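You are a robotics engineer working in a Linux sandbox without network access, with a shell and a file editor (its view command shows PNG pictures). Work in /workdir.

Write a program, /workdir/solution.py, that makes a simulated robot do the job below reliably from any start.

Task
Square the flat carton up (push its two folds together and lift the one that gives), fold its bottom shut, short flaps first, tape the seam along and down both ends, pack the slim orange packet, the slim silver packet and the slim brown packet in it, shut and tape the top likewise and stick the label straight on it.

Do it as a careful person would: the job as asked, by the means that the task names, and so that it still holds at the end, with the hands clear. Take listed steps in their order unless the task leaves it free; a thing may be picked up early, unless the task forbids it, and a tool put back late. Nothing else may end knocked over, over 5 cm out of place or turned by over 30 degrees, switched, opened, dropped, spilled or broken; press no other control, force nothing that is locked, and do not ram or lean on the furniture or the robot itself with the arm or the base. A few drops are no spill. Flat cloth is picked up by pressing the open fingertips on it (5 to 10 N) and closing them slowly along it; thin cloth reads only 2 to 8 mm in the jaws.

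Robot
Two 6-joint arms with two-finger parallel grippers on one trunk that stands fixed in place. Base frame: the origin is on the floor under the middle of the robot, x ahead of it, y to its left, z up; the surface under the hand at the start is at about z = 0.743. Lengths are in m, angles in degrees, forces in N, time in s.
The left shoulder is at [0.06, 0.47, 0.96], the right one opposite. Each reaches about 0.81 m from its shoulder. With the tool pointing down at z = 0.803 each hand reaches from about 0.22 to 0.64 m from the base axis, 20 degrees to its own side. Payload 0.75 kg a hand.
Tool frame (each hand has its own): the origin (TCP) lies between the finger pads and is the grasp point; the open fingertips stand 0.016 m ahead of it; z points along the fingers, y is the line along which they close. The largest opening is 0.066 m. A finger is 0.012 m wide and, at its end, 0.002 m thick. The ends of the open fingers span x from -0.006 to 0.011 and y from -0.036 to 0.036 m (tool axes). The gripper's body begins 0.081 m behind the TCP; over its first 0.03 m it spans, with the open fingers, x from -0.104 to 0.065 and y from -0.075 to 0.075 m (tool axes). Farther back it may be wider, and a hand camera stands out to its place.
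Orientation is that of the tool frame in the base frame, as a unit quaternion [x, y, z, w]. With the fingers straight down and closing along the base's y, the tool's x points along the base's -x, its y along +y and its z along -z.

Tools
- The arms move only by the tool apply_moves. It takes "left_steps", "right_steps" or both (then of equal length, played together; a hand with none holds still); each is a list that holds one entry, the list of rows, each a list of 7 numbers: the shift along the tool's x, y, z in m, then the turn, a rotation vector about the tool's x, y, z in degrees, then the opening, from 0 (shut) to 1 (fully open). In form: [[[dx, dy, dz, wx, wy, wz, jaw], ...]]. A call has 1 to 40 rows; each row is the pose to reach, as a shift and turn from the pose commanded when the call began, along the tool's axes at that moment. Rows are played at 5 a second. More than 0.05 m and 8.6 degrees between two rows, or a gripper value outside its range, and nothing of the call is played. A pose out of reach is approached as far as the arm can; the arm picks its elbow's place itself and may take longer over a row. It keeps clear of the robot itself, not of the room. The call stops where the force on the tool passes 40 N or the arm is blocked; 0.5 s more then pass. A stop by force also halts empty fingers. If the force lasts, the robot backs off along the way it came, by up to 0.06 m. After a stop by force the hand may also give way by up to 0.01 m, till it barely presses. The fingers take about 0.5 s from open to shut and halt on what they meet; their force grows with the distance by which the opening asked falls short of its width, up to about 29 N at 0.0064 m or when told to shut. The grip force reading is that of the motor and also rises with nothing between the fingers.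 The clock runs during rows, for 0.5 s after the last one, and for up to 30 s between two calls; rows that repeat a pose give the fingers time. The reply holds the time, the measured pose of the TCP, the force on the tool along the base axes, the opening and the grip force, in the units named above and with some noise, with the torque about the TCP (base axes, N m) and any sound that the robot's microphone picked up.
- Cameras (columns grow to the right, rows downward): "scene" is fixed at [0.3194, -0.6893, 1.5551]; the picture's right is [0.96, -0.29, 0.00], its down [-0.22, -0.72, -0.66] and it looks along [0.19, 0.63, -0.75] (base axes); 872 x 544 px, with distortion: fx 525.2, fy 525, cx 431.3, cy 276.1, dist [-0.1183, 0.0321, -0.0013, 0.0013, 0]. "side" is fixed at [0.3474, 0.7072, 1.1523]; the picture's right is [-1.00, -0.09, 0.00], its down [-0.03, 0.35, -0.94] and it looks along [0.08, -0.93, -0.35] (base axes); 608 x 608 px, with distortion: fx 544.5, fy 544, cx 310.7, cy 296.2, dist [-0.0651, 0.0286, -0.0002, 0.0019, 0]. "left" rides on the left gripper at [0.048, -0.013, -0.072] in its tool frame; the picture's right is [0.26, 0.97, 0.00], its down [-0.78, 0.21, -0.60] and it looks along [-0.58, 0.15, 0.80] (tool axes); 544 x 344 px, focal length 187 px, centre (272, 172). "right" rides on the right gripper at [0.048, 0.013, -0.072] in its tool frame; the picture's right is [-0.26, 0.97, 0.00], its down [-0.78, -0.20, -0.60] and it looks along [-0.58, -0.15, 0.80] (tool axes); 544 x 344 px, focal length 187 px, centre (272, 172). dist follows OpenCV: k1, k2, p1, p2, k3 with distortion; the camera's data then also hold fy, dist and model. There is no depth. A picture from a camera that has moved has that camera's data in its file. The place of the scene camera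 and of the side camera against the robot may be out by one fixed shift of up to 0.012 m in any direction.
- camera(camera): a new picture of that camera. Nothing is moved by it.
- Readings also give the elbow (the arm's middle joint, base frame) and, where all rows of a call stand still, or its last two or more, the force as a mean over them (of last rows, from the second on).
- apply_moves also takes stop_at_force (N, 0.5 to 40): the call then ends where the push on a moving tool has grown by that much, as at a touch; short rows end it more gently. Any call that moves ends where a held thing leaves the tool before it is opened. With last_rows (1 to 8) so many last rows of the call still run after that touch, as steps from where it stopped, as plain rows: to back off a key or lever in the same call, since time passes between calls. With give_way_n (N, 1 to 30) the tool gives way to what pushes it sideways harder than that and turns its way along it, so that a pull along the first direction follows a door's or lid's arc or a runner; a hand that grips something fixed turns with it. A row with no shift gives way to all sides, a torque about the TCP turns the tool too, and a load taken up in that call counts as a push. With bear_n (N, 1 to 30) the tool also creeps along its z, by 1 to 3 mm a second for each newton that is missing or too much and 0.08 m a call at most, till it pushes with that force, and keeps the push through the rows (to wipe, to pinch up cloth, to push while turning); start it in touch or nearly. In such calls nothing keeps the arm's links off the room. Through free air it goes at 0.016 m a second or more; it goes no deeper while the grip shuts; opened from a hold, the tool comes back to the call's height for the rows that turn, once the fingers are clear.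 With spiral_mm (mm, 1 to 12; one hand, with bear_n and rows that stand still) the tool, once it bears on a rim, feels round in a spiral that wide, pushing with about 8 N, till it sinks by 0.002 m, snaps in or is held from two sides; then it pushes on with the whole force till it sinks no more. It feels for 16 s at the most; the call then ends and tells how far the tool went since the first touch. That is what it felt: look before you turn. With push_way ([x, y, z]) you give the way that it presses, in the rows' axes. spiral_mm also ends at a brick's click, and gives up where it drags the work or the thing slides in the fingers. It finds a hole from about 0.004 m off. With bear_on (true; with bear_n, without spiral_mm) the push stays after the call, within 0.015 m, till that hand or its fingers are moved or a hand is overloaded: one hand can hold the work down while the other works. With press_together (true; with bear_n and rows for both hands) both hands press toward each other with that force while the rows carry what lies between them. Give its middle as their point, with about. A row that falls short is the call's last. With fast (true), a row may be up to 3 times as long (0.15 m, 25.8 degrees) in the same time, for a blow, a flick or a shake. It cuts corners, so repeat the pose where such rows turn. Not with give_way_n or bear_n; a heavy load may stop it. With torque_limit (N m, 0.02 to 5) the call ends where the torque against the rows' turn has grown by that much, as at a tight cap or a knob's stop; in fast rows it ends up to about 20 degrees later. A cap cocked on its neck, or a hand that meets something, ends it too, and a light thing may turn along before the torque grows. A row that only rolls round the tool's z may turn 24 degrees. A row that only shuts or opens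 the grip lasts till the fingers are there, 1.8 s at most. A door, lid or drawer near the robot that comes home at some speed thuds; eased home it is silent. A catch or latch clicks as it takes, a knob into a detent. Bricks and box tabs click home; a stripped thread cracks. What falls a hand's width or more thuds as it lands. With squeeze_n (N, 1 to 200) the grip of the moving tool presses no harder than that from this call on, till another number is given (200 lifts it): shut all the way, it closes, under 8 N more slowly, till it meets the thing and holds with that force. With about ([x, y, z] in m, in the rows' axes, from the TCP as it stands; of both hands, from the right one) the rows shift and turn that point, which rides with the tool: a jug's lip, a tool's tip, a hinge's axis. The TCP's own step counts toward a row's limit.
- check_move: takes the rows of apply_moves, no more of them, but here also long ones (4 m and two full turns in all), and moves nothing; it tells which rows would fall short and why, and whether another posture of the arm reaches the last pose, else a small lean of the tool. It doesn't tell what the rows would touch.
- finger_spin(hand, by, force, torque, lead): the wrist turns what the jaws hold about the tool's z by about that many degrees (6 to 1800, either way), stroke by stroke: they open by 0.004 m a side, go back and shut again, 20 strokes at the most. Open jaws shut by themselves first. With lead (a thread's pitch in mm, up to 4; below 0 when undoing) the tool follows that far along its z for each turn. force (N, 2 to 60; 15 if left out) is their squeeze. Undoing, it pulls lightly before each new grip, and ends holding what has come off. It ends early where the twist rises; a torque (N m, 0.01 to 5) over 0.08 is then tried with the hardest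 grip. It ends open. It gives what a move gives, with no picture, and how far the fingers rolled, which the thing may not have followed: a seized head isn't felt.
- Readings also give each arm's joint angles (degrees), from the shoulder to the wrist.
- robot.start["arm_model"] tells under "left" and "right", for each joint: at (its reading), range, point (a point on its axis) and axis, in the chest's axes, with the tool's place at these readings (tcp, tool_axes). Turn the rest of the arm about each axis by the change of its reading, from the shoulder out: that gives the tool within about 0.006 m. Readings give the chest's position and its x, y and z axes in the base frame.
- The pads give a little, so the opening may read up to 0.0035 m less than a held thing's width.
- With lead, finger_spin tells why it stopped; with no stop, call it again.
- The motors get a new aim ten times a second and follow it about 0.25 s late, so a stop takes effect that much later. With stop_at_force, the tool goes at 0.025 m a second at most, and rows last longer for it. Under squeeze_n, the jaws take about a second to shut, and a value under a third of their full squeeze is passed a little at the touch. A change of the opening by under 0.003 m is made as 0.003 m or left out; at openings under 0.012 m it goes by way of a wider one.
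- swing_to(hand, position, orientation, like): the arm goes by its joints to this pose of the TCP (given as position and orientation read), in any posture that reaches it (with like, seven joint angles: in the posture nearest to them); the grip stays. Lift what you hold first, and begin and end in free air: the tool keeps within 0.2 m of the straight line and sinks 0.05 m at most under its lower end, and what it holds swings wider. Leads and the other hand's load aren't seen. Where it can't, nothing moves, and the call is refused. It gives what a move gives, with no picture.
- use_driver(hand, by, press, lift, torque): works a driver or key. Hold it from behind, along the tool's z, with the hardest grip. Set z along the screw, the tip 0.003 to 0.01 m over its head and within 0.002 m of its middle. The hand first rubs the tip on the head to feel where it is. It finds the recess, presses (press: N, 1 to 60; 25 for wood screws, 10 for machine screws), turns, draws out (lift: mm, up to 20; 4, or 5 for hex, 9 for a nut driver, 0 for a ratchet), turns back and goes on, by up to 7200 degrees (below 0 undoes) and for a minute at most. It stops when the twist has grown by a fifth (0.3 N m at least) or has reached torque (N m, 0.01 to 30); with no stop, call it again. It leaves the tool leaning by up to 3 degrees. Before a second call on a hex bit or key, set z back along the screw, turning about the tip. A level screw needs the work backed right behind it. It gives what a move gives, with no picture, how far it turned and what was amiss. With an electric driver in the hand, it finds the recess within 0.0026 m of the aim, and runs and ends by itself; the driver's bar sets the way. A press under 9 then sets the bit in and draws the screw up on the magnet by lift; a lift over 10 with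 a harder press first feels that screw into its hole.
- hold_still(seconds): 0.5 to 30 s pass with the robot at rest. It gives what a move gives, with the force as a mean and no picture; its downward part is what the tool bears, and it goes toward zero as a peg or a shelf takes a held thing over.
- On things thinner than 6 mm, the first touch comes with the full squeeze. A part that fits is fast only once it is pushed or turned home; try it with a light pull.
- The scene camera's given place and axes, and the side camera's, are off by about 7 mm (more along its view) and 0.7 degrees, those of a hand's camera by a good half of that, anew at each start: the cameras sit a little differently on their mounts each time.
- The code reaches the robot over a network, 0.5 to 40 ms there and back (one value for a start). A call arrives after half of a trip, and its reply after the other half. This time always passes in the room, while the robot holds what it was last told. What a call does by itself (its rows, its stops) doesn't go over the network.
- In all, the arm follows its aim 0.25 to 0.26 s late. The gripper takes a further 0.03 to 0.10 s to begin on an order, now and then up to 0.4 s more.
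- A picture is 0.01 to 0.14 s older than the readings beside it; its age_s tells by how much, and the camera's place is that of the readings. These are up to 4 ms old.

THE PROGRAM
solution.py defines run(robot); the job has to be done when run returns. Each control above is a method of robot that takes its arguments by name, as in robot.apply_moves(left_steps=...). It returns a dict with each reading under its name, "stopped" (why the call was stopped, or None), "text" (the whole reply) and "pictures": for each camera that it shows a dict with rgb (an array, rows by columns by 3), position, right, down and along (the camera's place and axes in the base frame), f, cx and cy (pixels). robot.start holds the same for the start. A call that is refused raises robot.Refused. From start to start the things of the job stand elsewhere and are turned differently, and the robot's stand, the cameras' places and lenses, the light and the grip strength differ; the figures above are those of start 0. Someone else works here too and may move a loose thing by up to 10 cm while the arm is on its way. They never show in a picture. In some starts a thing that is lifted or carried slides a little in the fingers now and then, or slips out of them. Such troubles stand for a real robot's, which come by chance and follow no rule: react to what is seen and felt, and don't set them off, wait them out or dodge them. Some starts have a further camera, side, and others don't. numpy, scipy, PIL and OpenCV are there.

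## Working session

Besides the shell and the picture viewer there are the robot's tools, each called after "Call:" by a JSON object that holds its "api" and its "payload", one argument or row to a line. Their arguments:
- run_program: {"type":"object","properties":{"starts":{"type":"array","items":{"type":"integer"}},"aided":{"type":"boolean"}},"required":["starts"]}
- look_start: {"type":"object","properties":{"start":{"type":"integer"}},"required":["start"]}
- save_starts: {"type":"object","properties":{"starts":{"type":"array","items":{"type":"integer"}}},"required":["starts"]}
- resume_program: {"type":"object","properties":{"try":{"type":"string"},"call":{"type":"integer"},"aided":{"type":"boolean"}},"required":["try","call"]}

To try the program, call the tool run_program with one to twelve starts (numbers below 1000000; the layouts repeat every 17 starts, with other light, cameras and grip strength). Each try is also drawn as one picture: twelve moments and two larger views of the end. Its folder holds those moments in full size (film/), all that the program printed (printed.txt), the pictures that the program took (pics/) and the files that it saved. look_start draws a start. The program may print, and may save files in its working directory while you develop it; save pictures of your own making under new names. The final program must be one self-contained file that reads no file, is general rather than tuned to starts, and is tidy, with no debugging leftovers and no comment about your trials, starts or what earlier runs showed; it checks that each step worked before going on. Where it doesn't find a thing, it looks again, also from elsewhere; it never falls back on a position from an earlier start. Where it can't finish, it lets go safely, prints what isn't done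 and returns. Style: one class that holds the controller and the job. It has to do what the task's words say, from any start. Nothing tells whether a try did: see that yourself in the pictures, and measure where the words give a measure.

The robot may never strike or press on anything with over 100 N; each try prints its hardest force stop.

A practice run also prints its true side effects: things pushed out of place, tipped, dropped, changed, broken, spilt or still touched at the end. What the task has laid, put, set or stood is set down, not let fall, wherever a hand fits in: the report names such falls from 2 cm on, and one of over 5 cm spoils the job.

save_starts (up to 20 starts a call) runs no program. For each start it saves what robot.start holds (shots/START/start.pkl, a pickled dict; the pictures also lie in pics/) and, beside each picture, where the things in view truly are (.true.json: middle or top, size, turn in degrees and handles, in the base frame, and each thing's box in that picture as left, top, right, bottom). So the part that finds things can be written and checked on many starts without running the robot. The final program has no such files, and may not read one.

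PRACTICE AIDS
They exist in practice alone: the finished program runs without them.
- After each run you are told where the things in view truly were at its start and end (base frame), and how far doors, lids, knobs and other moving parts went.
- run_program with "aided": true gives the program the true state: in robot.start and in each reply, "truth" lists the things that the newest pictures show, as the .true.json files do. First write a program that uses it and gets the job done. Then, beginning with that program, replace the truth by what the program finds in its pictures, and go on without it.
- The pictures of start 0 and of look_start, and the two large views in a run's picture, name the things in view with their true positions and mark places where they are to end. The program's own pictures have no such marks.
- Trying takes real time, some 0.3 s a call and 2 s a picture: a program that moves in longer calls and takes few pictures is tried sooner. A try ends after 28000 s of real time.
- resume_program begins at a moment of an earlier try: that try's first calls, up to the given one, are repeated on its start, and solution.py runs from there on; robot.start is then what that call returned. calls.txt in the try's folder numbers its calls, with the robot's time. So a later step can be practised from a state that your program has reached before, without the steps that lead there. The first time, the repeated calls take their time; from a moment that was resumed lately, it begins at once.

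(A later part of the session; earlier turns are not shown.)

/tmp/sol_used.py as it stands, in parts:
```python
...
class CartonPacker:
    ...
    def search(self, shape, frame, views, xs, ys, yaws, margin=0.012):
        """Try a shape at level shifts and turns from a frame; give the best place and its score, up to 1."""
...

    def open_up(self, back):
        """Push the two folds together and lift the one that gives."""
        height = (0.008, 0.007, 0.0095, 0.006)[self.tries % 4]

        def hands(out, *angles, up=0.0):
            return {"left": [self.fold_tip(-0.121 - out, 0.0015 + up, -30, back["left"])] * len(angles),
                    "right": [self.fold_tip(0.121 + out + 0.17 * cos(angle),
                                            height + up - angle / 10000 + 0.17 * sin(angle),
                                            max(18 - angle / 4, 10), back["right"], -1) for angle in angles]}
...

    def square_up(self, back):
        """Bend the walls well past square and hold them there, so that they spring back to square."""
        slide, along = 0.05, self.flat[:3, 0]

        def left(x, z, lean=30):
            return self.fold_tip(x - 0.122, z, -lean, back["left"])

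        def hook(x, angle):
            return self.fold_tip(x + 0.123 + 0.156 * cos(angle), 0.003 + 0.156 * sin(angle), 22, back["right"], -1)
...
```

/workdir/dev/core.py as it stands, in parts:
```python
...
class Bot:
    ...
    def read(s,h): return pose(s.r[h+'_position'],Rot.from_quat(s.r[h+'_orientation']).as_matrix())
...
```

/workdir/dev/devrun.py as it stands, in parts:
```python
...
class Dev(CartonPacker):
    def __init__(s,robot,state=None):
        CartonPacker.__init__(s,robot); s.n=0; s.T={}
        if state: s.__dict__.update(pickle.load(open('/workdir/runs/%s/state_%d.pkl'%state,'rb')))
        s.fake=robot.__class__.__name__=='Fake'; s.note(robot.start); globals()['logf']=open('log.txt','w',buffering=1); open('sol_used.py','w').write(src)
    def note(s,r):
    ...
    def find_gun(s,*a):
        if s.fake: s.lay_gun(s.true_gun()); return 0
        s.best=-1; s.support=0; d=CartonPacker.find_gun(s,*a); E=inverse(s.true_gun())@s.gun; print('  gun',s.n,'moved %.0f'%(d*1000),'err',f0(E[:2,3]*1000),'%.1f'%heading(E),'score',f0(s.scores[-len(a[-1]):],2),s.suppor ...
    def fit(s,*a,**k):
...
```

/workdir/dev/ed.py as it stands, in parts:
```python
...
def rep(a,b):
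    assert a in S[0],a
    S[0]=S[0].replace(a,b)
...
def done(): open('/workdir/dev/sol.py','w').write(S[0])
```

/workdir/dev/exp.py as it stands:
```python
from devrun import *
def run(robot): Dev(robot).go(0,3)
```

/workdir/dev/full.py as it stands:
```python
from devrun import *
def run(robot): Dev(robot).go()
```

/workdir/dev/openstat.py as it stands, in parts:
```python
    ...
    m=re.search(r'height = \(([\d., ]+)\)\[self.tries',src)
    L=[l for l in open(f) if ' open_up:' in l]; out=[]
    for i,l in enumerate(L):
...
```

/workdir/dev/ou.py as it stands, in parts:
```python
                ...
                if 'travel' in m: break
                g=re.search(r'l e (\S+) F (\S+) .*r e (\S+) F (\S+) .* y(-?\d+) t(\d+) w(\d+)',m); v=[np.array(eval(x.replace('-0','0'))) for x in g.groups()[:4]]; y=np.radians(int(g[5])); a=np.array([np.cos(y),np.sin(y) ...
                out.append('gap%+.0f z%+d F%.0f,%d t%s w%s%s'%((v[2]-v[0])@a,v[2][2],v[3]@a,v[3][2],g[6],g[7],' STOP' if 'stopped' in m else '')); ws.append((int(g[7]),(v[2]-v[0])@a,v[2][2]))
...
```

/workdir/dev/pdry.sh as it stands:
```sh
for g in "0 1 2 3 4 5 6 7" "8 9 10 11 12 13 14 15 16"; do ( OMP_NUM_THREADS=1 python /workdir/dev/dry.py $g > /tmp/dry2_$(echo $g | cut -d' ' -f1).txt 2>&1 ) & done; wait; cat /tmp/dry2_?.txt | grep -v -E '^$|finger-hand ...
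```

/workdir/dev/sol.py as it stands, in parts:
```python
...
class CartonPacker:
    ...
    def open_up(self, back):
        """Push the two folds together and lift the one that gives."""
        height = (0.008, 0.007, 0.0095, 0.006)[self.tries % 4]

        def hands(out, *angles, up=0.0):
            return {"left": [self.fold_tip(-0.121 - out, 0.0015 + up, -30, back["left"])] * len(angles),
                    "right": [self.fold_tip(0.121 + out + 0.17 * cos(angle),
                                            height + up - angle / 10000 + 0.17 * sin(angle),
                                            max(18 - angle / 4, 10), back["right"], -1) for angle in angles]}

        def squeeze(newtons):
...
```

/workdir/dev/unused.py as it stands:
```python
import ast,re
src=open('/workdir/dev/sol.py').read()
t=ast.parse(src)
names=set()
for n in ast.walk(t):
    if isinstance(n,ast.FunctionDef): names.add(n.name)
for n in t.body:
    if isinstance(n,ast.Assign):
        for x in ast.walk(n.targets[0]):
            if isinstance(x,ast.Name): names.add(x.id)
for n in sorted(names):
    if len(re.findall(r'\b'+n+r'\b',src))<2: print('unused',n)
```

```bash
cd /workdir/dev; for s in 123 121 47 46; do echo == $s; grep "Couldn't\|centre_flat\|adjust" ../runs/115_start$s/out.txt | cut -c1-110; ./L 115_$s 85 200 400 | grep -E "open_up:89[3-7]" | sed -E 's/ b[-0-9,]+ t[-0-9,]+//; s/open_up://' | cut -c1-150; done
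```

```text
== 123
  adjust 0.92 err -1,-2,-1 -0.1 1.4,0.2,-0.3,-2.9,-0.5,0.5 -2.2,-0.2,0.4,4.1,1.2,-2.5
Couldn't open the carton: stopped in row 5 (right hand): the arm was blocked; the commanded pose is now the me
Couldn't open the carton: stopped in row 6 (right hand): the arm was blocked; the commanded pose is now the me
95 893 settle | l e -1,0,-1 F -3,1,1 w0 | r e -1,-1,1 F -4,-4,1 w66 | c 0.450,0.082,0.743 y-65 t0 w2
96 893 settle | l e -1,-0,-0 F -2,2,4 w0 | r e 0,0,-0 F -3,-2,0 w66 | c 0.450,0.082,0.743 y-65 t0 w2
97 894 press | l e 5,-2,0 F -7,17,2 w0 | r e 4,0,-0 F 1,-18,1 w66 | c 0.455,0.081,0.743 y-66 t0 w2
98 896 move | l e 8,-3,2 F 0,1,0 w0 | r e 6,-8,-19 F -1,-1,0 w66 | c 0.457,0.078,0.745 y-66 t1 w2 stopped in row 5 (right hand): the arm was blocked; 
119 893 settle | l e -0,-0,-0 F -3,3,2 w0 | r e -0,-2,0 F -5,-2,1 w66 | c 0.462,0.068,0.743 y-65 t0 w2
120 893 settle | r e 1,-0,-1 F -4,-2,1 w66 | c 0.462,0.068,0.743 y-65 t0 w2
121 894 press | l e 4,-2,1 F -8,16,2 w0 | r e 5,1,-0 F 2,-16,1 w66 | c 0.465,0.067,0.743 y-65 t0 w2
122 896 move | l e 8,-3,3 F -0,0,-0 w0 | r e 8,-7,-16 F -4,-3,0 w66 | c 0.468,0.064,0.747 y-66 t2 w2 stopped in row 6 (right hand): the arm was blocke
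143 893 settle | l e -0,-1,0 F -1,1,2 w0 | r e -2,1,-1 F -0,-0,3 w66 | c 0.470,0.061,0.747 y-66 t2 w2
144 893 settle | r e -1,-1,-1 F -5,-0,1 w66 | c 0.470,0.060,0.744 y-66 t1 w2
145 893 settle | r e 0,-0,-2 F -5,-1,2 w66 | c 0.470,0.060,0.744 y-66 t1 w2
146 894 press | l e 1,-4,1 F -9,16,2 w0 | r e 3,-0,-2 F 2,-14,0 w66 | c 0.473,0.059,0.745 y-65 t1 w2
147 896 move | l e 1,-7,2 F -7,16,-0 w0 | r e 4,-6,-5 F 6,-14,-1 w66 | c 0.473,0.054,0.746 y-65 t1 w10
== 121
  adjust 0.93 err 6,-2,0 0.0 0.1,-0.2,0.5,0.3,-2.9,0.4 0.5,0.1,-0.3,-2.1,-0.7,-0.8
Couldn't open the carton: the carton stays flat
Couldn't open the carton: the carton stays flat
96 893 settle | l e 2,-1,1 F 0,1,1 w0 | r e 1,0,3 F 1,-0,-2 w66 | c 0.384,-0.076,0.741 y-68 t0 w2
97 893 settle | l e -0,-0,-0 F -0,0,2 w0 | r e 0,-0,-1 F 0,0,1 w66 | c 0.384,-0.076,0.741 y-68 t0 w2
98 894 press | l e -1,-4,3 F -6,16,1 w0 | r e -1,-0,-3 F 7,-14,1 w66 | c 0.384,-0.077,0.742 y-67 t1 w2
99 896 move | l e -3,-4,-0 F -8,18,-0 w0 | r e -2,-2,-1 F 8,-16,-1 w66 | c 0.383,-0.077,0.749 y-67 t4 w2
128 893 settle | l e 1,-0,2 F -1,1,2 w0 | r e -0,-0,2 F -0,-0,-2 w66 | c 0.383,-0.075,0.741 y-68 t0 w2
129 893 settle | l e -1,-0,-0 F -1,2,0 w0 | r e -0,1,-0 F 0,1,1 w66 | c 0.383,-0.075,0.741 y-68 t0 w2
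130 894 press | l e -3,-3,0 F -5,14,2 w0 | r e -1,1,-2 F 6,-12,-1 w66 | c 0.383,-0.076,0.741 y-67 t0 w2
131 896 move | l e -2,-4,0 F -8,18,0 w0 | r e 1,-2,-1 F 9,-17,-1 w66 | c 0.383,-0.077,0.749 y-67 t4 w2
160 893 settle | l e 1,0,0 F 3,-2,6 w0 | r e -0,0,1 F 3,-0,-2 w66 | c 0.384,-0.076,0.741 y-67 t0 w2
161 894 press | l e -2,-2,0 F -5,12,5 w0 | r e -2,2,1 F 7,-11,-1 w66 | c 0.383,-0.075,0.741 y-67 t0 w2
162 896 move | l e 1,-4,3 F -8,17,2 w0 | r e -0,-1,2 F 9,-16,-0 w66 | c 0.386,-0.079,0.742 y-67 t1 w12
== 47
  adjust 0.92 err 8,1,2 -0.4 0.9,-0.0,-0.1,-2.4,-2.2,-3.7 0.3,0.3,-0.5,-0.4,-1.6,0.4
Couldn't open the carton: the carton stays flat
97 893 settle | l e -1,-3,1 F -4,3,4 w0 | r e -2,-1,-3 F -3,-1,0 w66 | c 0.467,-0.080,0.733 y-75 t0 w2
98 893 settle | l e 0,-3,0 F -1,-1,4 w0 | r e -1,-1,-0 F -2,-0,-2 w66 | c 0.468,-0.080,0.733 y-75 t0 w2
99 893 settle | l e -0,2,-1 F 3,-4,-2 w0 | r e 2,-0,0 F -0,1,-2 w66 | c 0.468,-0.080,0.733 y-75 t0 w2
100 894 press | l e -2,3,-1 F -3,9,-0 w0 | r e 2,7,2 F 3,-11,-2 w66 | c 0.466,-0.074,0.733 y-74 t0 w2
101 896 move | l e -11,-28,14 F -2,1,-1 w0 | r e -22,54,-2 F 2,-1,-2 w66 | c 0.469,-0.092,0.733 y-73 t0 w2
130 893 settle | l e -0,0,0 F -2,3,2 w0 | r e -1,-1,-1 F 2,0,-2 w66 | c 0.468,-0.091,0.733 y-73 t0 w2
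131 893 settle | r e -0,0,-1 F 2,0,-3 w66 | c 0.468,-0.091,0.733 y-73 t0 w2
132 894 press | l e -1,-3,1 F -6,16,2 w0 | r e -1,2,-1 F 8,-12,-1 w66 | c 0.468,-0.092,0.733 y-73 t0 w2
133 896 move | l e -2,-3,0 F -9,21,2 w0 | r e -0,-1,0 F 7,-17,-0 w66 | c 0.467,-0.094,0.733 y-73 t0 w11
== 46
  adjust 0.88 err 2,0,1 0.4 0.7,0.6,-0.9,-2.1,0.7,3.1 -0.4,-0.2,0.3,1.0,-1.0,2.6
Couldn't open the carton: stopped in row 6 (right hand): the arm was blocked; the commanded pose is now the me
96 894 press | l e 4,-0,2 F -9,16,3 w0 | r e -2,-1,-2 F 6,-14,-0 w66 | c 0.447,-0.039,0.748 y-61 t0 w2
97 896 move | l e 5,-2,4 F -1,0,2 w0 | r e 2,-6,-17 F -1,-1,1 w66 | c 0.449,-0.042,0.747 y-61 t0 w2 stopped in row 6 (right hand): the arm was blocked
118 893 settle | r e -2,-1,-1 F 3,1,-2 w66 | c 0.450,-0.046,0.747 y-61 t0 w2
119 893 settle | r e 1,0,-0 F 4,1,-1 w66 | c 0.450,-0.046,0.747 y-61 t0 w2
120 894 press | l e 4,-3,3 F -7,15,2 w0 | r e 1,0,0 F 11,-12,-2 w66 | c 0.451,-0.049,0.747 y-60 t0 w2
121 896 move | l e 3,-2,3 F -10,18,1 w0 | r e 1,-1,1 F 10,-14,1 w66 | c 0.451,-0.049,0.747 y-61 t0 w11
```

```bash
cd /workdir/dev; cat > /tmp/oh.py <<'E'
import glob,re
rows=[]
for f in sorted(glob.glob('/workdir/runs/*/log.txt')):
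    run=f.split('/')[-2]
    if int(run[:3])<70: continue
    src=open(f.replace('log.txt','sol_used.py')).read(); b=src[src.index('def open_up'):src.index('def square_up')]
    m=re.search(r'height = (\([^)]*\))',b)
    H=eval(m[1]) if m else None
    if H is None:
        m=re.search(r'cos\(angle\),\s+([\d.]+)',b); H=(float(m[1]),)*4 if m else None
    if H is None: continue
    out=open(f.replace('log.txt','out.txt')).read(); z=re.search(r'lying \d+ err \S+,\S+,(\S+) ',out)
    L=[l for l in open(f) if ' open_up:' in l and '| r e' in l]; k=0
    for i,l in enumerate(L):
        if ' press |' in l and i+1<len(L) and ' press |' not in L[i+1]:
            ez=float(re.search(r'r e \S+,\S+,(\S+) ',l)[1]); n=L[i+1]; t,w=map(int,re.search(r' t(\d+) w(\d+)',n).groups()); e=[float(x) for x in re.search(r'r e (\S+) ',n)[1].split(',')]
            w2=int(re.search(r' t(\d+) w(\d+)',L[i+2])[2]) if i+2<len(L) else 0
            res='B' if 'blocked' in n else 'o' if w>6 else 'late' if w2>15 else 'S' if abs(e[1])>20 else 'P'
            rows.append((round(H[k%len(H)]*1000+ez+float(z[1])),res,run,H[k%len(H)]*1000,ez,float(z[1]))); k+=1
import collections
for h in sorted({r[0] for r in rows}): print(h,dict(collections.Counter(r[1] for r in rows if r[0]==h)),sorted({r[2][9:]+r[1] for r in rows if r[0]==h and r[1]!='o'}))
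print()
for h in sorted({round(r[3]+r[4]) for r in rows}): print(h,dict(collections.Counter(r[1] for r in rows if round(r[3]+r[4])==h)))
print()
for h in sorted({r[3] for r in rows}): print(h,dict(collections.Counter(r[1] for r in rows if r[3]==h)))
E
./py /tmp/oh.py
```

```text
0 {'B': 1} ['123B']
4 {'P': 1, 'B': 1} ['121P', '123B']
5 {'P': 3, 'B': 1} ['121P', '123B']
6 {'o': 3, 'B': 1} ['123B']
7 {'o': 5, 'late': 1, 'S': 1, 'B': 2} ['123B', '123S', '46B', '95late']
8 {'o': 17, 'B': 1} ['123B']
9 {'o': 12, 'P': 1, 'S': 1} ['123S', '95P']
10 {'o': 8, 'S': 1, 'B': 1} ['123B', '47S']
11 {'o': 3} []
12 {'o': 11, 'S': 2} ['123S', '47S']
13 {'o': 3} []
14 {'S': 1} ['67S']
16 {'S': 1, 'P': 1} ['47S', '62P']

1 {'B': 1}
4 {'P': 1}
5 {'P': 3, 'B': 1}
6 {'o': 6, 'late': 1, 'B': 2}
7 {'o': 6, 'B': 1}
8 {'o': 23, 'S': 2, 'P': 1, 'B': 2}
9 {'o': 11}
10 {'o': 12, 'S': 2, 'B': 1}
11 {'o': 1}
12 {'o': 3, 'P': 1, 'S': 1}
13 {'S': 1}
14 {'S': 1}

6.0 {'S': 1, 'B': 1}
7.0 {'late': 1, 'P': 2, 'B': 2, 'S': 1, 'o': 2}
8.0 {'S': 3, 'o': 31, 'P': 3, 'B': 3}
9.5 {'o': 28, 'S': 2, 'P': 1, 'B': 2}
11.0 {'o': 1}
```

```bash
cd /workdir/dev; cat > e_tmp.py <<'E'
from ed import *
rep("height = (0.008, 0.007, 0.0095, 0.006)[self.tries % 4]","height = (0.0088, 0.0103, 0.0073)[self.tries % 3]")
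done()
E
./py e_tmp.py; sed -i 's/s.scores\[-len(a\[-1\]):\]/s.scores[-min(len(a[-1]),len(s.scores)):]/' devrun.py; cp full.py exp.py; sh pdry.sh; ./py unused.py; awk 'length>120' sol.py; cp sol.py sol_116.py; cp sol.py ../solution.py
```

```text
0 | ok | 1053 | pack orange 1 [(0.03, 0, 28), (0, 0, 20)] l@1361 obst room -0.1 1.0 | pack orange 1 [(0.03, 0, 28), (0, 0, 20)] l@1361 obst room -0.1 1.0 | pack orange 1 [(0.03, 0, 28), (0, 0, 20)] l@1361 obst room -0.1 1.0 | pack orange 1 [(0.03, 0,
1 | ok | 969; 2 | ok | 953; 3 | ok | 996 |rake
4 | ok | 964; 5 | ok | 944; 6 | ok | 958 | turn_over [(12, 40, 0), (12, 10, 0)] l@1018 obst room 0.4 1.0 |rake
7 | ok | 988; 
open_carton r finger-gun 1507 - 4:1 6:0
open_up r finger-gun 894 - 4:1 6:1
open_carton l finger-packet 1506 - 7:1
open_up l finger-packet 894 - 7:1
square_carton l finger-packet 1513 - 7:1
8 | ok | 976; 9 | ok | 982 | pack brown 0 [(0.03, 170, 28), (0, 0, 20)] l@1363 obst room 0.2 1.0
10 | ok | 961; 11 | ok | 965 |rake
12 | ok | 936; 13 | ok | 934; 14 | no part of the table is known to be within reach of both arms['achieve:1607', 'open_carton:1501', 'require:437'] | 124; 15 | ok | 974; 16 | ok | 953 | stick_label [(-20, 20), (0, 20)] l@1483 obst room 0.3 1.0
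open_carton r finger-gun 1507 - 9:-9 13:-11
open_up r finger-gun 894 - 9:-6 13:-9
label_box l rail-plate 1578 - 16:4
unused __init__
unused run
```

Call:
{"api": "run_program", "payload": {
  "starts": [131,132,133,134,135,136,137,138,139,140,141,142]
}}

```text
start 131: the program ran to its end; ended at 1234 s after 803 calls; force stops 0; side effects: none; picture: runs/116_start131/film.png
truly, at the start (base frame, m): flat carton middle [0.34, 0.001, 0.732], turned -61.0 degrees; slim orange packet middle [0.266, 0.249, 0.742], turned -81.0 degrees; flat carton inside top [0.301, -0.021, 0.819], turned -61.0 degrees; slim silver packet middle [0.345, 0.26, 0.742], turned -82.0 degrees; slim brown packet middle [0.44, 0.254, 0.742], turned -91.0 degrees; label middle [0.539, 0.266, 0.805], turned -93.0 degrees; flat carton left bottom flap middle [0.244, -0.012, 0.739], turned to 0.0 degrees (shut 90.0, open 0.0); flat carton left wall middle [0.323, 0.032, 0.739], turned to 2.0 degrees (shut 90.0, open 0.0); flat carton front bottom flap middle [0.258, -0.045, 0.732], turned to 0.0 degrees (shut 90.0, open 0.0); label feeder middle [0.565, 0.265, 0.768], turned -93.0 degrees; flat carton left top flap middle [0.401, 0.076, 0.739], turned to 0.0 degrees (shut 90.0, open 0.0); flat carton back bottom flap middle [0.341, -0.193, 0.742], turned to 0.0 degrees (shut 90.0, open 0.0); flat carton front top flap middle [0.422, 0.047, 0.732], turned to 0.0 degrees (shut 90.0, open 0.0); flat carton back wall middle [0.423, -0.147, 0.742], turned to 178.0 degrees (shut 90.0, open 0.0); flat carton right bottom flap middle [0.361, -0.222, 0.735], turned to -0.0 degrees (shut 90.0, open 0.0); flat carton right wall middle [0.44, -0.178, 0.735], turned to 2.0 degrees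 (shut 90.0, open 0.0)
truly, at the end (base frame, m): flat carton middle [0.442, -0.001, 0.783], turned -24.0 degrees; slim orange packet middle [0.437, -0.03, 0.749], turned 156.0 degrees; flat carton inside top [0.407, -0.08, 0.738], turned -24.0 degrees; slim silver packet middle [0.399, -0.14, 0.749], turned 156.0 degrees; slim brown packet middle [0.436, -0.092, 0.748], turned 156.0 degrees; label middle [0.371, -0.103, 0.835], turned -114.0 degrees; flat carton back top flap middle [0.389, -0.12, 0.833], turned to 90.2 degrees (shut 90.0, open 0.0); flat carton back wall middle [0.371, -0.159, 0.783], turned to 89.8 degrees (shut 90.0, open 0.0); flat carton front top flap middle [0.425, -0.04, 0.833], turned to 90.2 degrees (shut 90.0, open 0.0); flat carton left top flap middle [0.335, -0.048, 0.829], turned to 90.5 degrees (shut 90.0, open 0.0); flat carton left wall middle [0.295, -0.031, 0.783], turned to 90.2 degrees (shut 90.0, open 0.0); flat carton right top flap middle [0.479, -0.112, 0.829], turned to 90.0 degrees (shut 90.0, open 0.0); label feeder middle [0.565, 0.265, 0.768], turned -93.0 degrees; flat carton right wall middle [0.518, -0.129, 0.783], turned to 90.2 degrees (shut 90.0, open 0.0); flat carton back bottom flap middle [0.389, -0.12, 0.732], turned to 90.0 degrees (shut 90.0, open 0.0); flat carton left bottom flap middle [0.335, -0.048, 0.736], turned to 89.7 degrees (shut 90.0, open 0.0)
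truly, parts that move: flat carton left bottom flap turns from 90 (shut) to 0 (open) degrees: 0 at the start, 0 to 154.7 on the way, 89.7 at the end; flat carton left wall turns from 90 (shut) to 0 (open) degrees: 2 at the start, 2 to 135 on the way, 90.2 at the end; flat carton front bottom flap turns from 90 (shut) to 0 (open) degrees: 0 at the start, 0 to 90.5 on the way, 90 at the end; flat carton left top flap turns from 90 (shut) to 0 (open) degrees: 0 at the start, 0 to 149.1 on the way, 90.5 at the end; flat carton back bottom flap turns from 90 (shut) to 0 (open) degrees: 0 at the start, -1.3 to 90.5 on the way, 90 at the end; flat carton front top flap turns from 90 (shut) to 0 (open) degrees: 0 at the start, -1.7 to 90.3 on the way, 90.2 at the end; flat carton back wall turns from 90 (shut) to 0 (open) degrees: 178 at the start, 45 to 178 on the way, 89.8 at the end; flat carton right bottom flap turns from 90 (shut) to 0 (open) degrees: -0 at the start, -0 to 147.5 on the way, 89.7 at the end
Couldn't pack the silver packet: the fingers missed the silver packet
Couldn't pack the silver packet: the work is out of reach
The parcel is finished.

start 132: the program ran to its end; ended at 1131 s after 743 calls; force stops 0; side effects: none; picture: runs/116_start132/film.png
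truly, at the start (base frame, m): flat carton middle [0.467, -0.079, 0.743], turned -74.0 degrees; slim orange packet middle [0.31, 0.198, 0.752], turned -93.0 degrees; flat carton inside top [0.424, -0.091, 0.829], turned -74.0 degrees; slim silver packet middle [0.403, 0.145, 0.752], turned -92.0 degrees; slim brown packet middle [0.494, 0.213, 0.752], turned -88.0 degrees; label middle [0.63, 0.18, 0.816], turned -56.0 degrees; flat carton left bottom flap middle [0.371, -0.069, 0.749], turned to 0.0 degrees (shut 90.0, open 0.0); flat carton front bottom flap middle [0.377, -0.104, 0.743], turned to 0.0 degrees (shut 90.0, open 0.0); flat carton left wall middle [0.458, -0.045, 0.749], turned to 2.0 degrees (shut 90.0, open 0.0); flat carton back bottom flap middle [0.422, -0.268, 0.752], turned to 0.0 degrees (shut 90.0, open 0.0); flat carton left top flap middle [0.544, -0.021, 0.749], turned to 0.0 degrees (shut 90.0, open 0.0); flat carton back wall middle [0.512, -0.243, 0.752], turned to 178.0 degrees (shut 90.0, open 0.0); flat carton right bottom flap middle [0.435, -0.301, 0.746], turned to -0.0 degrees (shut 90.0, open 0.0); flat carton front top flap middle [0.557, -0.054, 0.743], turned to 0.0 degrees (shut 90.0, open 0.0); flat carton right wall middle [0.522, -0.277, 0.746], turned to 2.0 degrees (shut 90.0, open 0.0); label feeder middle [0.651, 0.194, 0.778], turned -56.0 degrees
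truly, at the end (base frame, m): flat carton middle [0.446, -0.004, 0.793], turned -24.0 degrees; slim orange packet middle [0.439, -0.032, 0.759], turned -23.0 degrees; flat carton inside top [0.411, -0.083, 0.749], turned -24.0 degrees; slim silver packet middle [0.388, -0.136, 0.759], turned -23.0 degrees; slim brown packet middle [0.418, -0.087, 0.759], turned -22.0 degrees; label middle [0.381, -0.108, 0.846], turned -112.0 degrees; flat carton back top flap middle [0.397, -0.125, 0.844], turned to 90.2 degrees (shut 90.0, open 0.0); flat carton back wall middle [0.38, -0.164, 0.793], turned to 91.6 degrees (shut 90.0, open 0.0); flat carton left top flap middle [0.342, -0.051, 0.84], turned to 90.0 degrees (shut 90.0, open 0.0); flat carton front top flap middle [0.429, -0.043, 0.844], turned to 90.2 degrees (shut 90.0, open 0.0); flat carton left wall middle [0.302, -0.035, 0.793], turned to 88.4 degrees (shut 90.0, open 0.0); flat carton right top flap middle [0.485, -0.117, 0.84], turned to 90.0 degrees (shut 90.0, open 0.0); red tape gun middle [0.53, -0.474, 0.77], turned 17.0 degrees; flat carton back bottom flap middle [0.397, -0.125, 0.743], turned to 90.0 degrees (shut 90.0, open 0.0); flat carton left bottom flap middle [0.342, -0.051, 0.746], turned to 89.7 degrees (shut 90.0, open 0.0); flat carton right wall middle [0.524, -0.133, 0.793], turned to 88.4 degrees (shut 90.0, open 0.0)
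truly, parts that move: flat carton left bottom flap turns from 90 (shut) to 0 (open) degrees: 0 at the start, 0 to 149.3 on the way, 89.7 at the end; flat carton front bottom flap turns from 90 (shut) to 0 (open) degrees: 0 at the start, -1.5 to 90.3 on the way, 90 at the end; flat carton left wall turns from 90 (shut) to 0 (open) degrees: 2 at the start, 2 to 135 on the way, 88.4 at the end; flat carton back bottom flap turns from 90 (shut) to 0 (open) degrees: 0 at the start, -1.5 to 90.3 on the way, 90 at the end; flat carton left top flap turns from 90 (shut) to 0 (open) degrees: 0 at the start, 0 to 142.7 on the way, 90 at the end; flat carton back wall turns from 90 (shut) to 0 (open) degrees: 178 at the start, 45 to 178 on the way, 91.6 at the end; flat carton right bottom flap turns from 90 (shut) to 0 (open) degrees: -0 at the start, -0 to 147.4 on the way, 89.7 at the end; flat carton front top flap turns from 90 (shut) to 0 (open) degrees: 0 at the start, -0.9 to 90.3 on the way, 90.2 at the end
The parcel is finished.

start 133: the program ran to its end; ended at 239 s after 178 calls; force stops 0; side effects: none; picture: runs/116_start133/film.png
truly, at the start (base frame, m): flat carton middle [0.472, 0.228, 0.734], turned -53.0 degrees; slim orange packet middle [0.23, 0.318, 0.744], turned -48.0 degrees; flat carton inside top [0.437, 0.201, 0.821], turned -53.0 degrees; slim silver packet middle [0.311, 0.372, 0.744], turned 126.0 degrees; slim brown packet middle [0.369, 0.422, 0.744], turned -49.0 degrees; label middle [0.439, 0.469, 0.807], turned -48.0 degrees; label feeder middle [0.458, 0.486, 0.77], turned -48.0 degrees; flat carton front bottom flap middle [0.397, 0.171, 0.734], turned to 0.0 degrees (shut 90.0, open 0.0); flat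 carton back bottom flap middle [0.5, 0.036, 0.744], turned to 0.0 degrees (shut 90.0, open 0.0); flat carton left bottom flap middle [0.379, 0.202, 0.741], turned to 0.0 degrees (shut 90.0, open 0.0); flat carton left wall middle [0.451, 0.256, 0.741], turned to 2.0 degrees (shut 90.0, open 0.0); flat carton right bottom flap middle [0.524, 0.01, 0.737], turned to -0.0 degrees (shut 90.0, open 0.0); flat carton left top flap middle [0.523, 0.31, 0.741], turned to 0.0 degrees (shut 90.0, open 0.0); flat carton front top flap middle [0.547, 0.284, 0.734], turned to 0.0 degrees (shut 90.0, open 0.0); flat carton back wall middle [0.575, 0.092, 0.744], turned to 178.0 degrees (shut 90.0, open 0.0); flat carton right wall middle [0.596, 0.064, 0.737], turned to 2.0 degrees (shut 90.0, open 0.0)
truly, at the end (base frame, m): slim orange packet middle [0.23, 0.318, 0.744], turned -48.0 degrees; flat carton inside top [0.437, 0.201, 0.821], turned -53.0 degrees; slim silver packet middle [0.311, 0.372, 0.744], turned 126.0 degrees; slim brown packet middle [0.369, 0.422, 0.744], turned -49.0 degrees; label middle [0.439, 0.469, 0.807], turned -48.0 degrees; flat carton left bottom flap middle [0.379, 0.202, 0.741], turned to 0.0 degrees (shut 90.0, open 0.0); flat carton left wall middle [0.451, 0.256, 0.741], turned to 2.0 degrees (shut 90.0, open 0.0); flat carton front bottom flap middle [0.397, 0.171, 0.734], turned to 0.0 degrees (shut 90.0, open 0.0); flat carton left top flap middle [0.523, 0.31, 0.741], turned to 0.0 degrees (shut 90.0, open 0.0); flat carton front top flap middle [0.547, 0.284, 0.734], turned to 0.0 degrees (shut 90.0, open 0.0); label feeder middle [0.458, 0.486, 0.77], turned -48.0 degrees; flat carton back bottom flap middle [0.5, 0.036, 0.744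], turned to 0.0 degrees (shut 90.0, open 0.0); flat carton back wall middle [0.575, 0.092, 0.744], turned to 178.0 degrees (shut 90.0, open 0.0); flat carton right bottom flap middle [0.524, 0.01, 0.737], turned to -0.0 degrees (shut 90.0, open 0.0); flat carton back top flap middle [0.65, 0.149, 0.744], turned to 0.0 degrees (shut 90.0, open 0.0); flat carton right wall middle [0.596, 0.064, 0.737], turned to 2.0 degrees (shut 90.0, open 0.0)
truly, parts that move: flat carton front bottom flap turns from 90 (shut) to 0 (open) degrees: 0 at the start, 0 to 0 on the way, 0 at the end; flat carton back bottom flap turns from 90 (shut) to 0 (open) degrees: 0 at the start, 0 to 0 on the way, 0 at the end; flat carton left bottom flap turns from 90 (shut) to 0 (open) degrees: 0 at the start, 0 to 0 on the way, 0 at the end; flat carton left wall turns from 90 (shut) to 0 (open) degrees: 2 at the start, 2 to 2 on the way, 2 at the end; flat carton right bottom flap turns from 90 (shut) to 0 (open) degrees: -0 at the start, -0 to -0 on the way, -0 at the end; flat carton left top flap turns from 90 (shut) to 0 (open) degrees: 0 at the start, 0 to 0 on the way, 0 at the end; flat carton front top flap turns from 90 (shut) to 0 (open) degrees: 0 at the start, 0 to 0 on the way, 0 at the end; flat carton back wall turns from 90 (shut) to 0 (open) degrees: 178 at the start, 178 to 178 on the way, 178 at the end
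Couldn't open the carton: no part of the table is known to be within reach of both arms
Couldn't open the carton: no part of the table is known to be within reach of both arms
Couldn't open the carton: no part of the table is known to be within reach of both arms
Couldn't open the carton: no part of the table is known to be within reach of both arms
Couldn't open the carton: no part of the table is known to be within reach of both arms
Couldn't open the carton: no part of the table is known to be within reach of both arms
Couldn't open the carton: no part of the table is known to be within reach of both arms
Couldn't open the carton: no part of the table is known to be within reach of both arms
Not done: open the carton; square it up; stand it up; shut and tape the bottom; put the tape gun back; turn the box over; pack the orange packet; push it aside; pack the silver packet; push it aside; pack the brown packet; shut and tape the top; put the tape gun back; stick the label on

start 134: the program ran to its end; ended at 1176 s after 745 calls; force stops 0; side effects: none; picture: runs/116_start134/film.png
truly, at the start (base frame, m): flat carton middle [0.436, -0.034, 0.744], turned -89.0 degrees; slim orange packet middle [0.339, 0.336, 0.753], turned 85.0 degrees; flat carton inside top [0.392, -0.034, 0.83], turned -89.0 degrees; slim silver packet middle [0.407, 0.246, 0.753], turned -99.0 degrees; slim brown packet middle [0.504, 0.266, 0.753], turned -106.0 degrees; label middle [0.631, 0.202, 0.817], turned -108.0 degrees; flat carton left bottom flap middle [0.346, 0.0, 0.75], turned to 0.0 degrees (shut 90.0, open 0.0); flat carton front bottom flap middle [0.343, -0.035, 0.744], turned to 0.0 degrees (shut 90.0, open 0.0); flat carton left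 wall middle [0.436, 0.001, 0.75], turned to 2.0 degrees (shut 90.0, open 0.0); flat carton back bottom flap middle [0.345, -0.205, 0.753], turned to 0.0 degrees (shut 90.0, open 0.0); flat carton right bottom flap middle [0.349, -0.24, 0.747], turned to -0.0 degrees (shut 90.0, open 0.0); label feeder middle [0.656, 0.194, 0.779], turned -108.0 degrees; flat carton back wall middle [0.438, -0.204, 0.753], turned to 178.0 degrees (shut 90.0, open 0.0); flat carton left top flap middle [0.526, 0.002, 0.75], turned to 0.0 degrees (shut 90.0, open 0.0); flat carton front top flap middle [0.53, -0.033, 0.744], turned to 0.0 degrees (shut 90.0, open 0.0); flat carton right wall middle [0.439, -0.239, 0.747], turned to 2.0 degrees (shut 90.0, open 0.0)
truly, at the end (base frame, m): flat carton middle [0.46, -0.009, 0.794], turned -24.0 degrees; slim orange packet middle [0.45, -0.036, 0.76], turned 156.0 degrees; flat carton inside top [0.425, -0.088, 0.75], turned -24.0 degrees; slim silver packet middle [0.396, -0.138, 0.76], turned 155.0 degrees; slim brown packet middle [0.426, -0.089, 0.76], turned -26.0 degrees; label middle [0.385, -0.118, 0.847], turned -114.0 degrees; red tape gun middle [0.453, -0.437, 0.771], turned 25.0 degrees; flat carton back wall middle [0.389, -0.167, 0.794], turned to 89.9 degrees (shut 90.0, open 0.0); flat carton back top flap middle [0.406, -0.128, 0.845], turned to 90.3 degrees (shut 90.0, open 0.0); flat carton left top flap middle [0.353, -0.056, 0.841], turned to 90.5 degrees (shut 90.0, open 0.0); flat carton front top flap middle [0.443, -0.049, 0.845], turned to 90.3 degrees (shut 90.0, open 0.0); flat carton left wall middle [0.313, -0.038, 0.794], turned to 90.1 degrees (shut 90.0, open 0.0); flat carton right top flap middle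 [0.496, -0.12, 0.839], turned to 92.3 degrees (shut 90.0, open 0.0); flat carton back bottom flap middle [0.406, -0.128, 0.744], turned to 90.0 degrees (shut 90.0, open 0.0); flat carton left bottom flap middle [0.353, -0.056, 0.747], turned to 89.7 degrees (shut 90.0, open 0.0); flat carton right wall middle [0.536, -0.138, 0.794], turned to 90.1 degrees (shut 90.0, open 0.0)
truly, parts that move: flat carton left bottom flap turns from 90 (shut) to 0 (open) degrees: 0 at the start, 0 to 154.5 on the way, 89.7 at the end; flat carton front bottom flap turns from 90 (shut) to 0 (open) degrees: 0 at the start, -1.5 to 90.5 on the way, 90 at the end; flat carton left wall turns from 90 (shut) to 0 (open) degrees: 2 at the start, 2 to 135 on the way, 90.1 at the end; flat carton back bottom flap turns from 90 (shut) to 0 (open) degrees: 0 at the start, -1.5 to 90.5 on the way, 90 at the end; flat carton right bottom flap turns from 90 (shut) to 0 (open) degrees: -0 at the start, -0 to 149.1 on the way, 89.7 at the end; flat carton back wall turns from 90 (shut) to 0 (open) degrees: 178 at the start, 45 to 178 on the way, 89.9 at the end; flat carton left top flap turns from 90 (shut) to 0 (open) degrees: 0 at the start, -0.1 to 142.7 on the way, 90.5 at the end; flat carton front top flap turns from 90 (shut) to 0 (open) degrees: 0 at the start, -1.2 to 90.4 on the way, 90.3 at the end
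The parcel is finished.

start 135: the program ran to its end; ended at 1178 s after 739 calls; force stops 0; side effects: none; picture: runs/116_start135/film.png
truly, at the start (base frame, m): slim orange packet middle [0.395, 0.132, 0.761], turned -93.0 degrees; flat carton inside top [0.448, -0.119, 0.838], turned -95.0 degrees; slim silver packet middle [0.48, 0.124, 0.761], turned -95.0 degrees; slim brown packet middle [0.563, 0.218, 0.761], turned 84.0 degrees; label middle [0.655, 0.123, 0.825], turned -95.0 degrees; finger loop middle [0.284, 0.715, 0.776], turned -5.0 degrees; flat carton front bottom flap middle [0.399, -0.115, 0.751], turned to 0.0 degrees (shut 90.0, open 0.0); flat carton left bottom flap middle [0.406, -0.08, 0.758], turned to 0.0 degrees (shut 90.0, open 0.0); drilled rail middle [0.277, 0.64, 0.758], turned -5.0 degrees; flat carton back bottom flap middle [0.384, -0.284, 0.761], turned to 0.0 degrees (shut 90.0, open 0.0); flat carton left wall middle [0.496, -0.088, 0.758], turned to 2.0 degrees (shut 90.0, open 0.0); flat carton right bottom flap middle [0.385, -0.319, 0.754], turned to -0.0 degrees (shut 90.0, open 0.0); flat carton back wall middle [0.477, -0.292, 0.761], turned to 178.0 degrees (shut 90.0, open 0.0); flat carton right wall middle [0.474, -0.327, 0.754], turned to 2.0 degrees (shut 90.0, open 0.0); flat carton left top flap middle [0.585, -0.096, 0.758], turned to 0.0 degrees (shut 90.0, open 0.0); flat carton front top flap middle [0.586, -0.131, 0.751], turned to 0.0 degrees (shut 90.0, open 0.0)
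truly, at the end (base frame, m): flat carton middle [0.462, -0.004, 0.802], turned -25.0 degrees; slim orange packet middle [0.467, -0.039, 0.768], turned -24.0 degrees; flat carton inside top [0.425, -0.082, 0.757], turned -25.0 degrees; slim silver packet middle [0.406, -0.138, 0.768], turned -25.0 degrees; slim brown packet middle [0.432, -0.086, 0.768], turned 156.0 degrees; label middle [0.391, -0.109, 0.854], turned -114.0 degrees; flat carton back wall middle [0.392, -0.163, 0.802], turned to 91.1 degrees (shut 90.0, open 0.0); flat carton back top flap middle [0.41, -0.124, 0.852], turned to 90.2 degrees (shut 90.0, open 0.0); flat carton left top flap middle [0.356, -0.05, 0.848], turned to 90.3 degrees (shut 90.0, open 0.0); flat carton front top flap middle [0.444, -0.043, 0.852], turned to 90.2 degrees (shut 90.0, open 0.0); flat carton left wall middle [0.316, -0.032, 0.802], turned to 88.9 degrees (shut 90.0, open 0.0); flat carton right top flap middle [0.498, -0.117, 0.849], turned to 90.0 degrees (shut 90.0, open 0.0); red tape gun middle [0.469, -0.551, 0.778], turned 5.0 degrees; flat carton back bottom flap middle [0.41, -0.124, 0.751], turned to 90.0 degrees (shut 90.0, open 0.0); flat carton right wall middle [0.537, -0.134, 0.802], turned to 88.9 degrees (shut 90.0, open 0.0); flat carton left bottom flap middle [0.356, -0.05, 0.755], turned to 89.7 degrees (shut 90.0, open 0.0)
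truly, parts that move: flat carton front bottom flap turns from 90 (shut) to 0 (open) degrees: 0 at the start, 0 to 90.3 on the way, 90 at the end; flat carton left bottom flap turns from 90 (shut) to 0 (open) degrees: 0 at the start, 0 to 153.3 on the way, 89.7 at the end; flat carton back bottom flap turns from 90 (shut) to 0 (open) degrees: 0 at the start, -0.1 to 90.3 on the way, 90 at the end; flat carton left wall turns from 90 (shut) to 0 (open) degrees: 2 at the start, 2 to 135 on the way, 88.9 at the end; flat carton right bottom flap turns from 90 (shut) to 0 (open) degrees: -0 at the start, -0 to 145.7 on the way, 89.7 at the end; flat carton back wall turns from 90 (shut) to 0 (open) degrees: 178 at the start, 45 to 178 on the way, 91.1 at the end; flat carton right wall turns from 90 (shut) to 0 (open) degrees: 2 at the start, 2 to 135 on the way, 88.9 at the end; flat carton left top flap turns from 90 (shut) to 0 (open) degrees: 0 at the start, 0 to 149.1 on the way, 90.3 at the end
The parcel is finished.

start 136: the program ran to its end; ended at 1168 s after 760 calls; force stops 0; side effects: none; picture: runs/116_start136/film.png
truly, at the start (base frame, m): flat carton middle [0.492, -0.134, 0.752], turned -95.0 degrees; slim orange packet middle [0.389, 0.081, 0.761], turned -105.0 degrees; flat carton inside top [0.447, -0.13, 0.838], turned -95.0 degrees; slim silver packet middle [0.479, 0.113, 0.761], turned -95.0 degrees; slim brown packet middle [0.563, 0.106, 0.761], turned -97.0 degrees; label middle [0.654, 0.113, 0.825], turned -95.0 degrees; flat carton left bottom flap middle [0.405, -0.091, 0.758], turned to 0.0 degrees (shut 90.0, open 0.0); flat carton front bottom flap middle [0.398, -0.125, 0.752], turned to 0.0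 degrees (shut 90.0, open 0.0); flat carton left wall middle [0.495, -0.099, 0.758], turned to 2.0 degrees (shut 90.0, open 0.0); flat carton back bottom flap middle [0.383, -0.294, 0.761], turned to 0.0 degrees (shut 90.0, open 0.0); flat carton right bottom flap middle [0.384, -0.33, 0.755], turned to -0.0 degrees (shut 90.0, open 0.0); flat carton back wall middle [0.476, -0.303, 0.761], turned to 178.0 degrees (shut 90.0, open 0.0); flat carton left top flap middle [0.584, -0.107, 0.758], turned to 0.0 degrees (shut 90.0, open 0.0); flat carton front top flap middle [0.585, -0.142, 0.752], turned to 0.0 degrees (shut 90.0, open 0.0); flat carton right wall middle [0.473, -0.338, 0.755], turned to 2.0 degrees (shut 90.0, open 0.0); label feeder middle [0.68, 0.11, 0.787], turned -95.0 degrees
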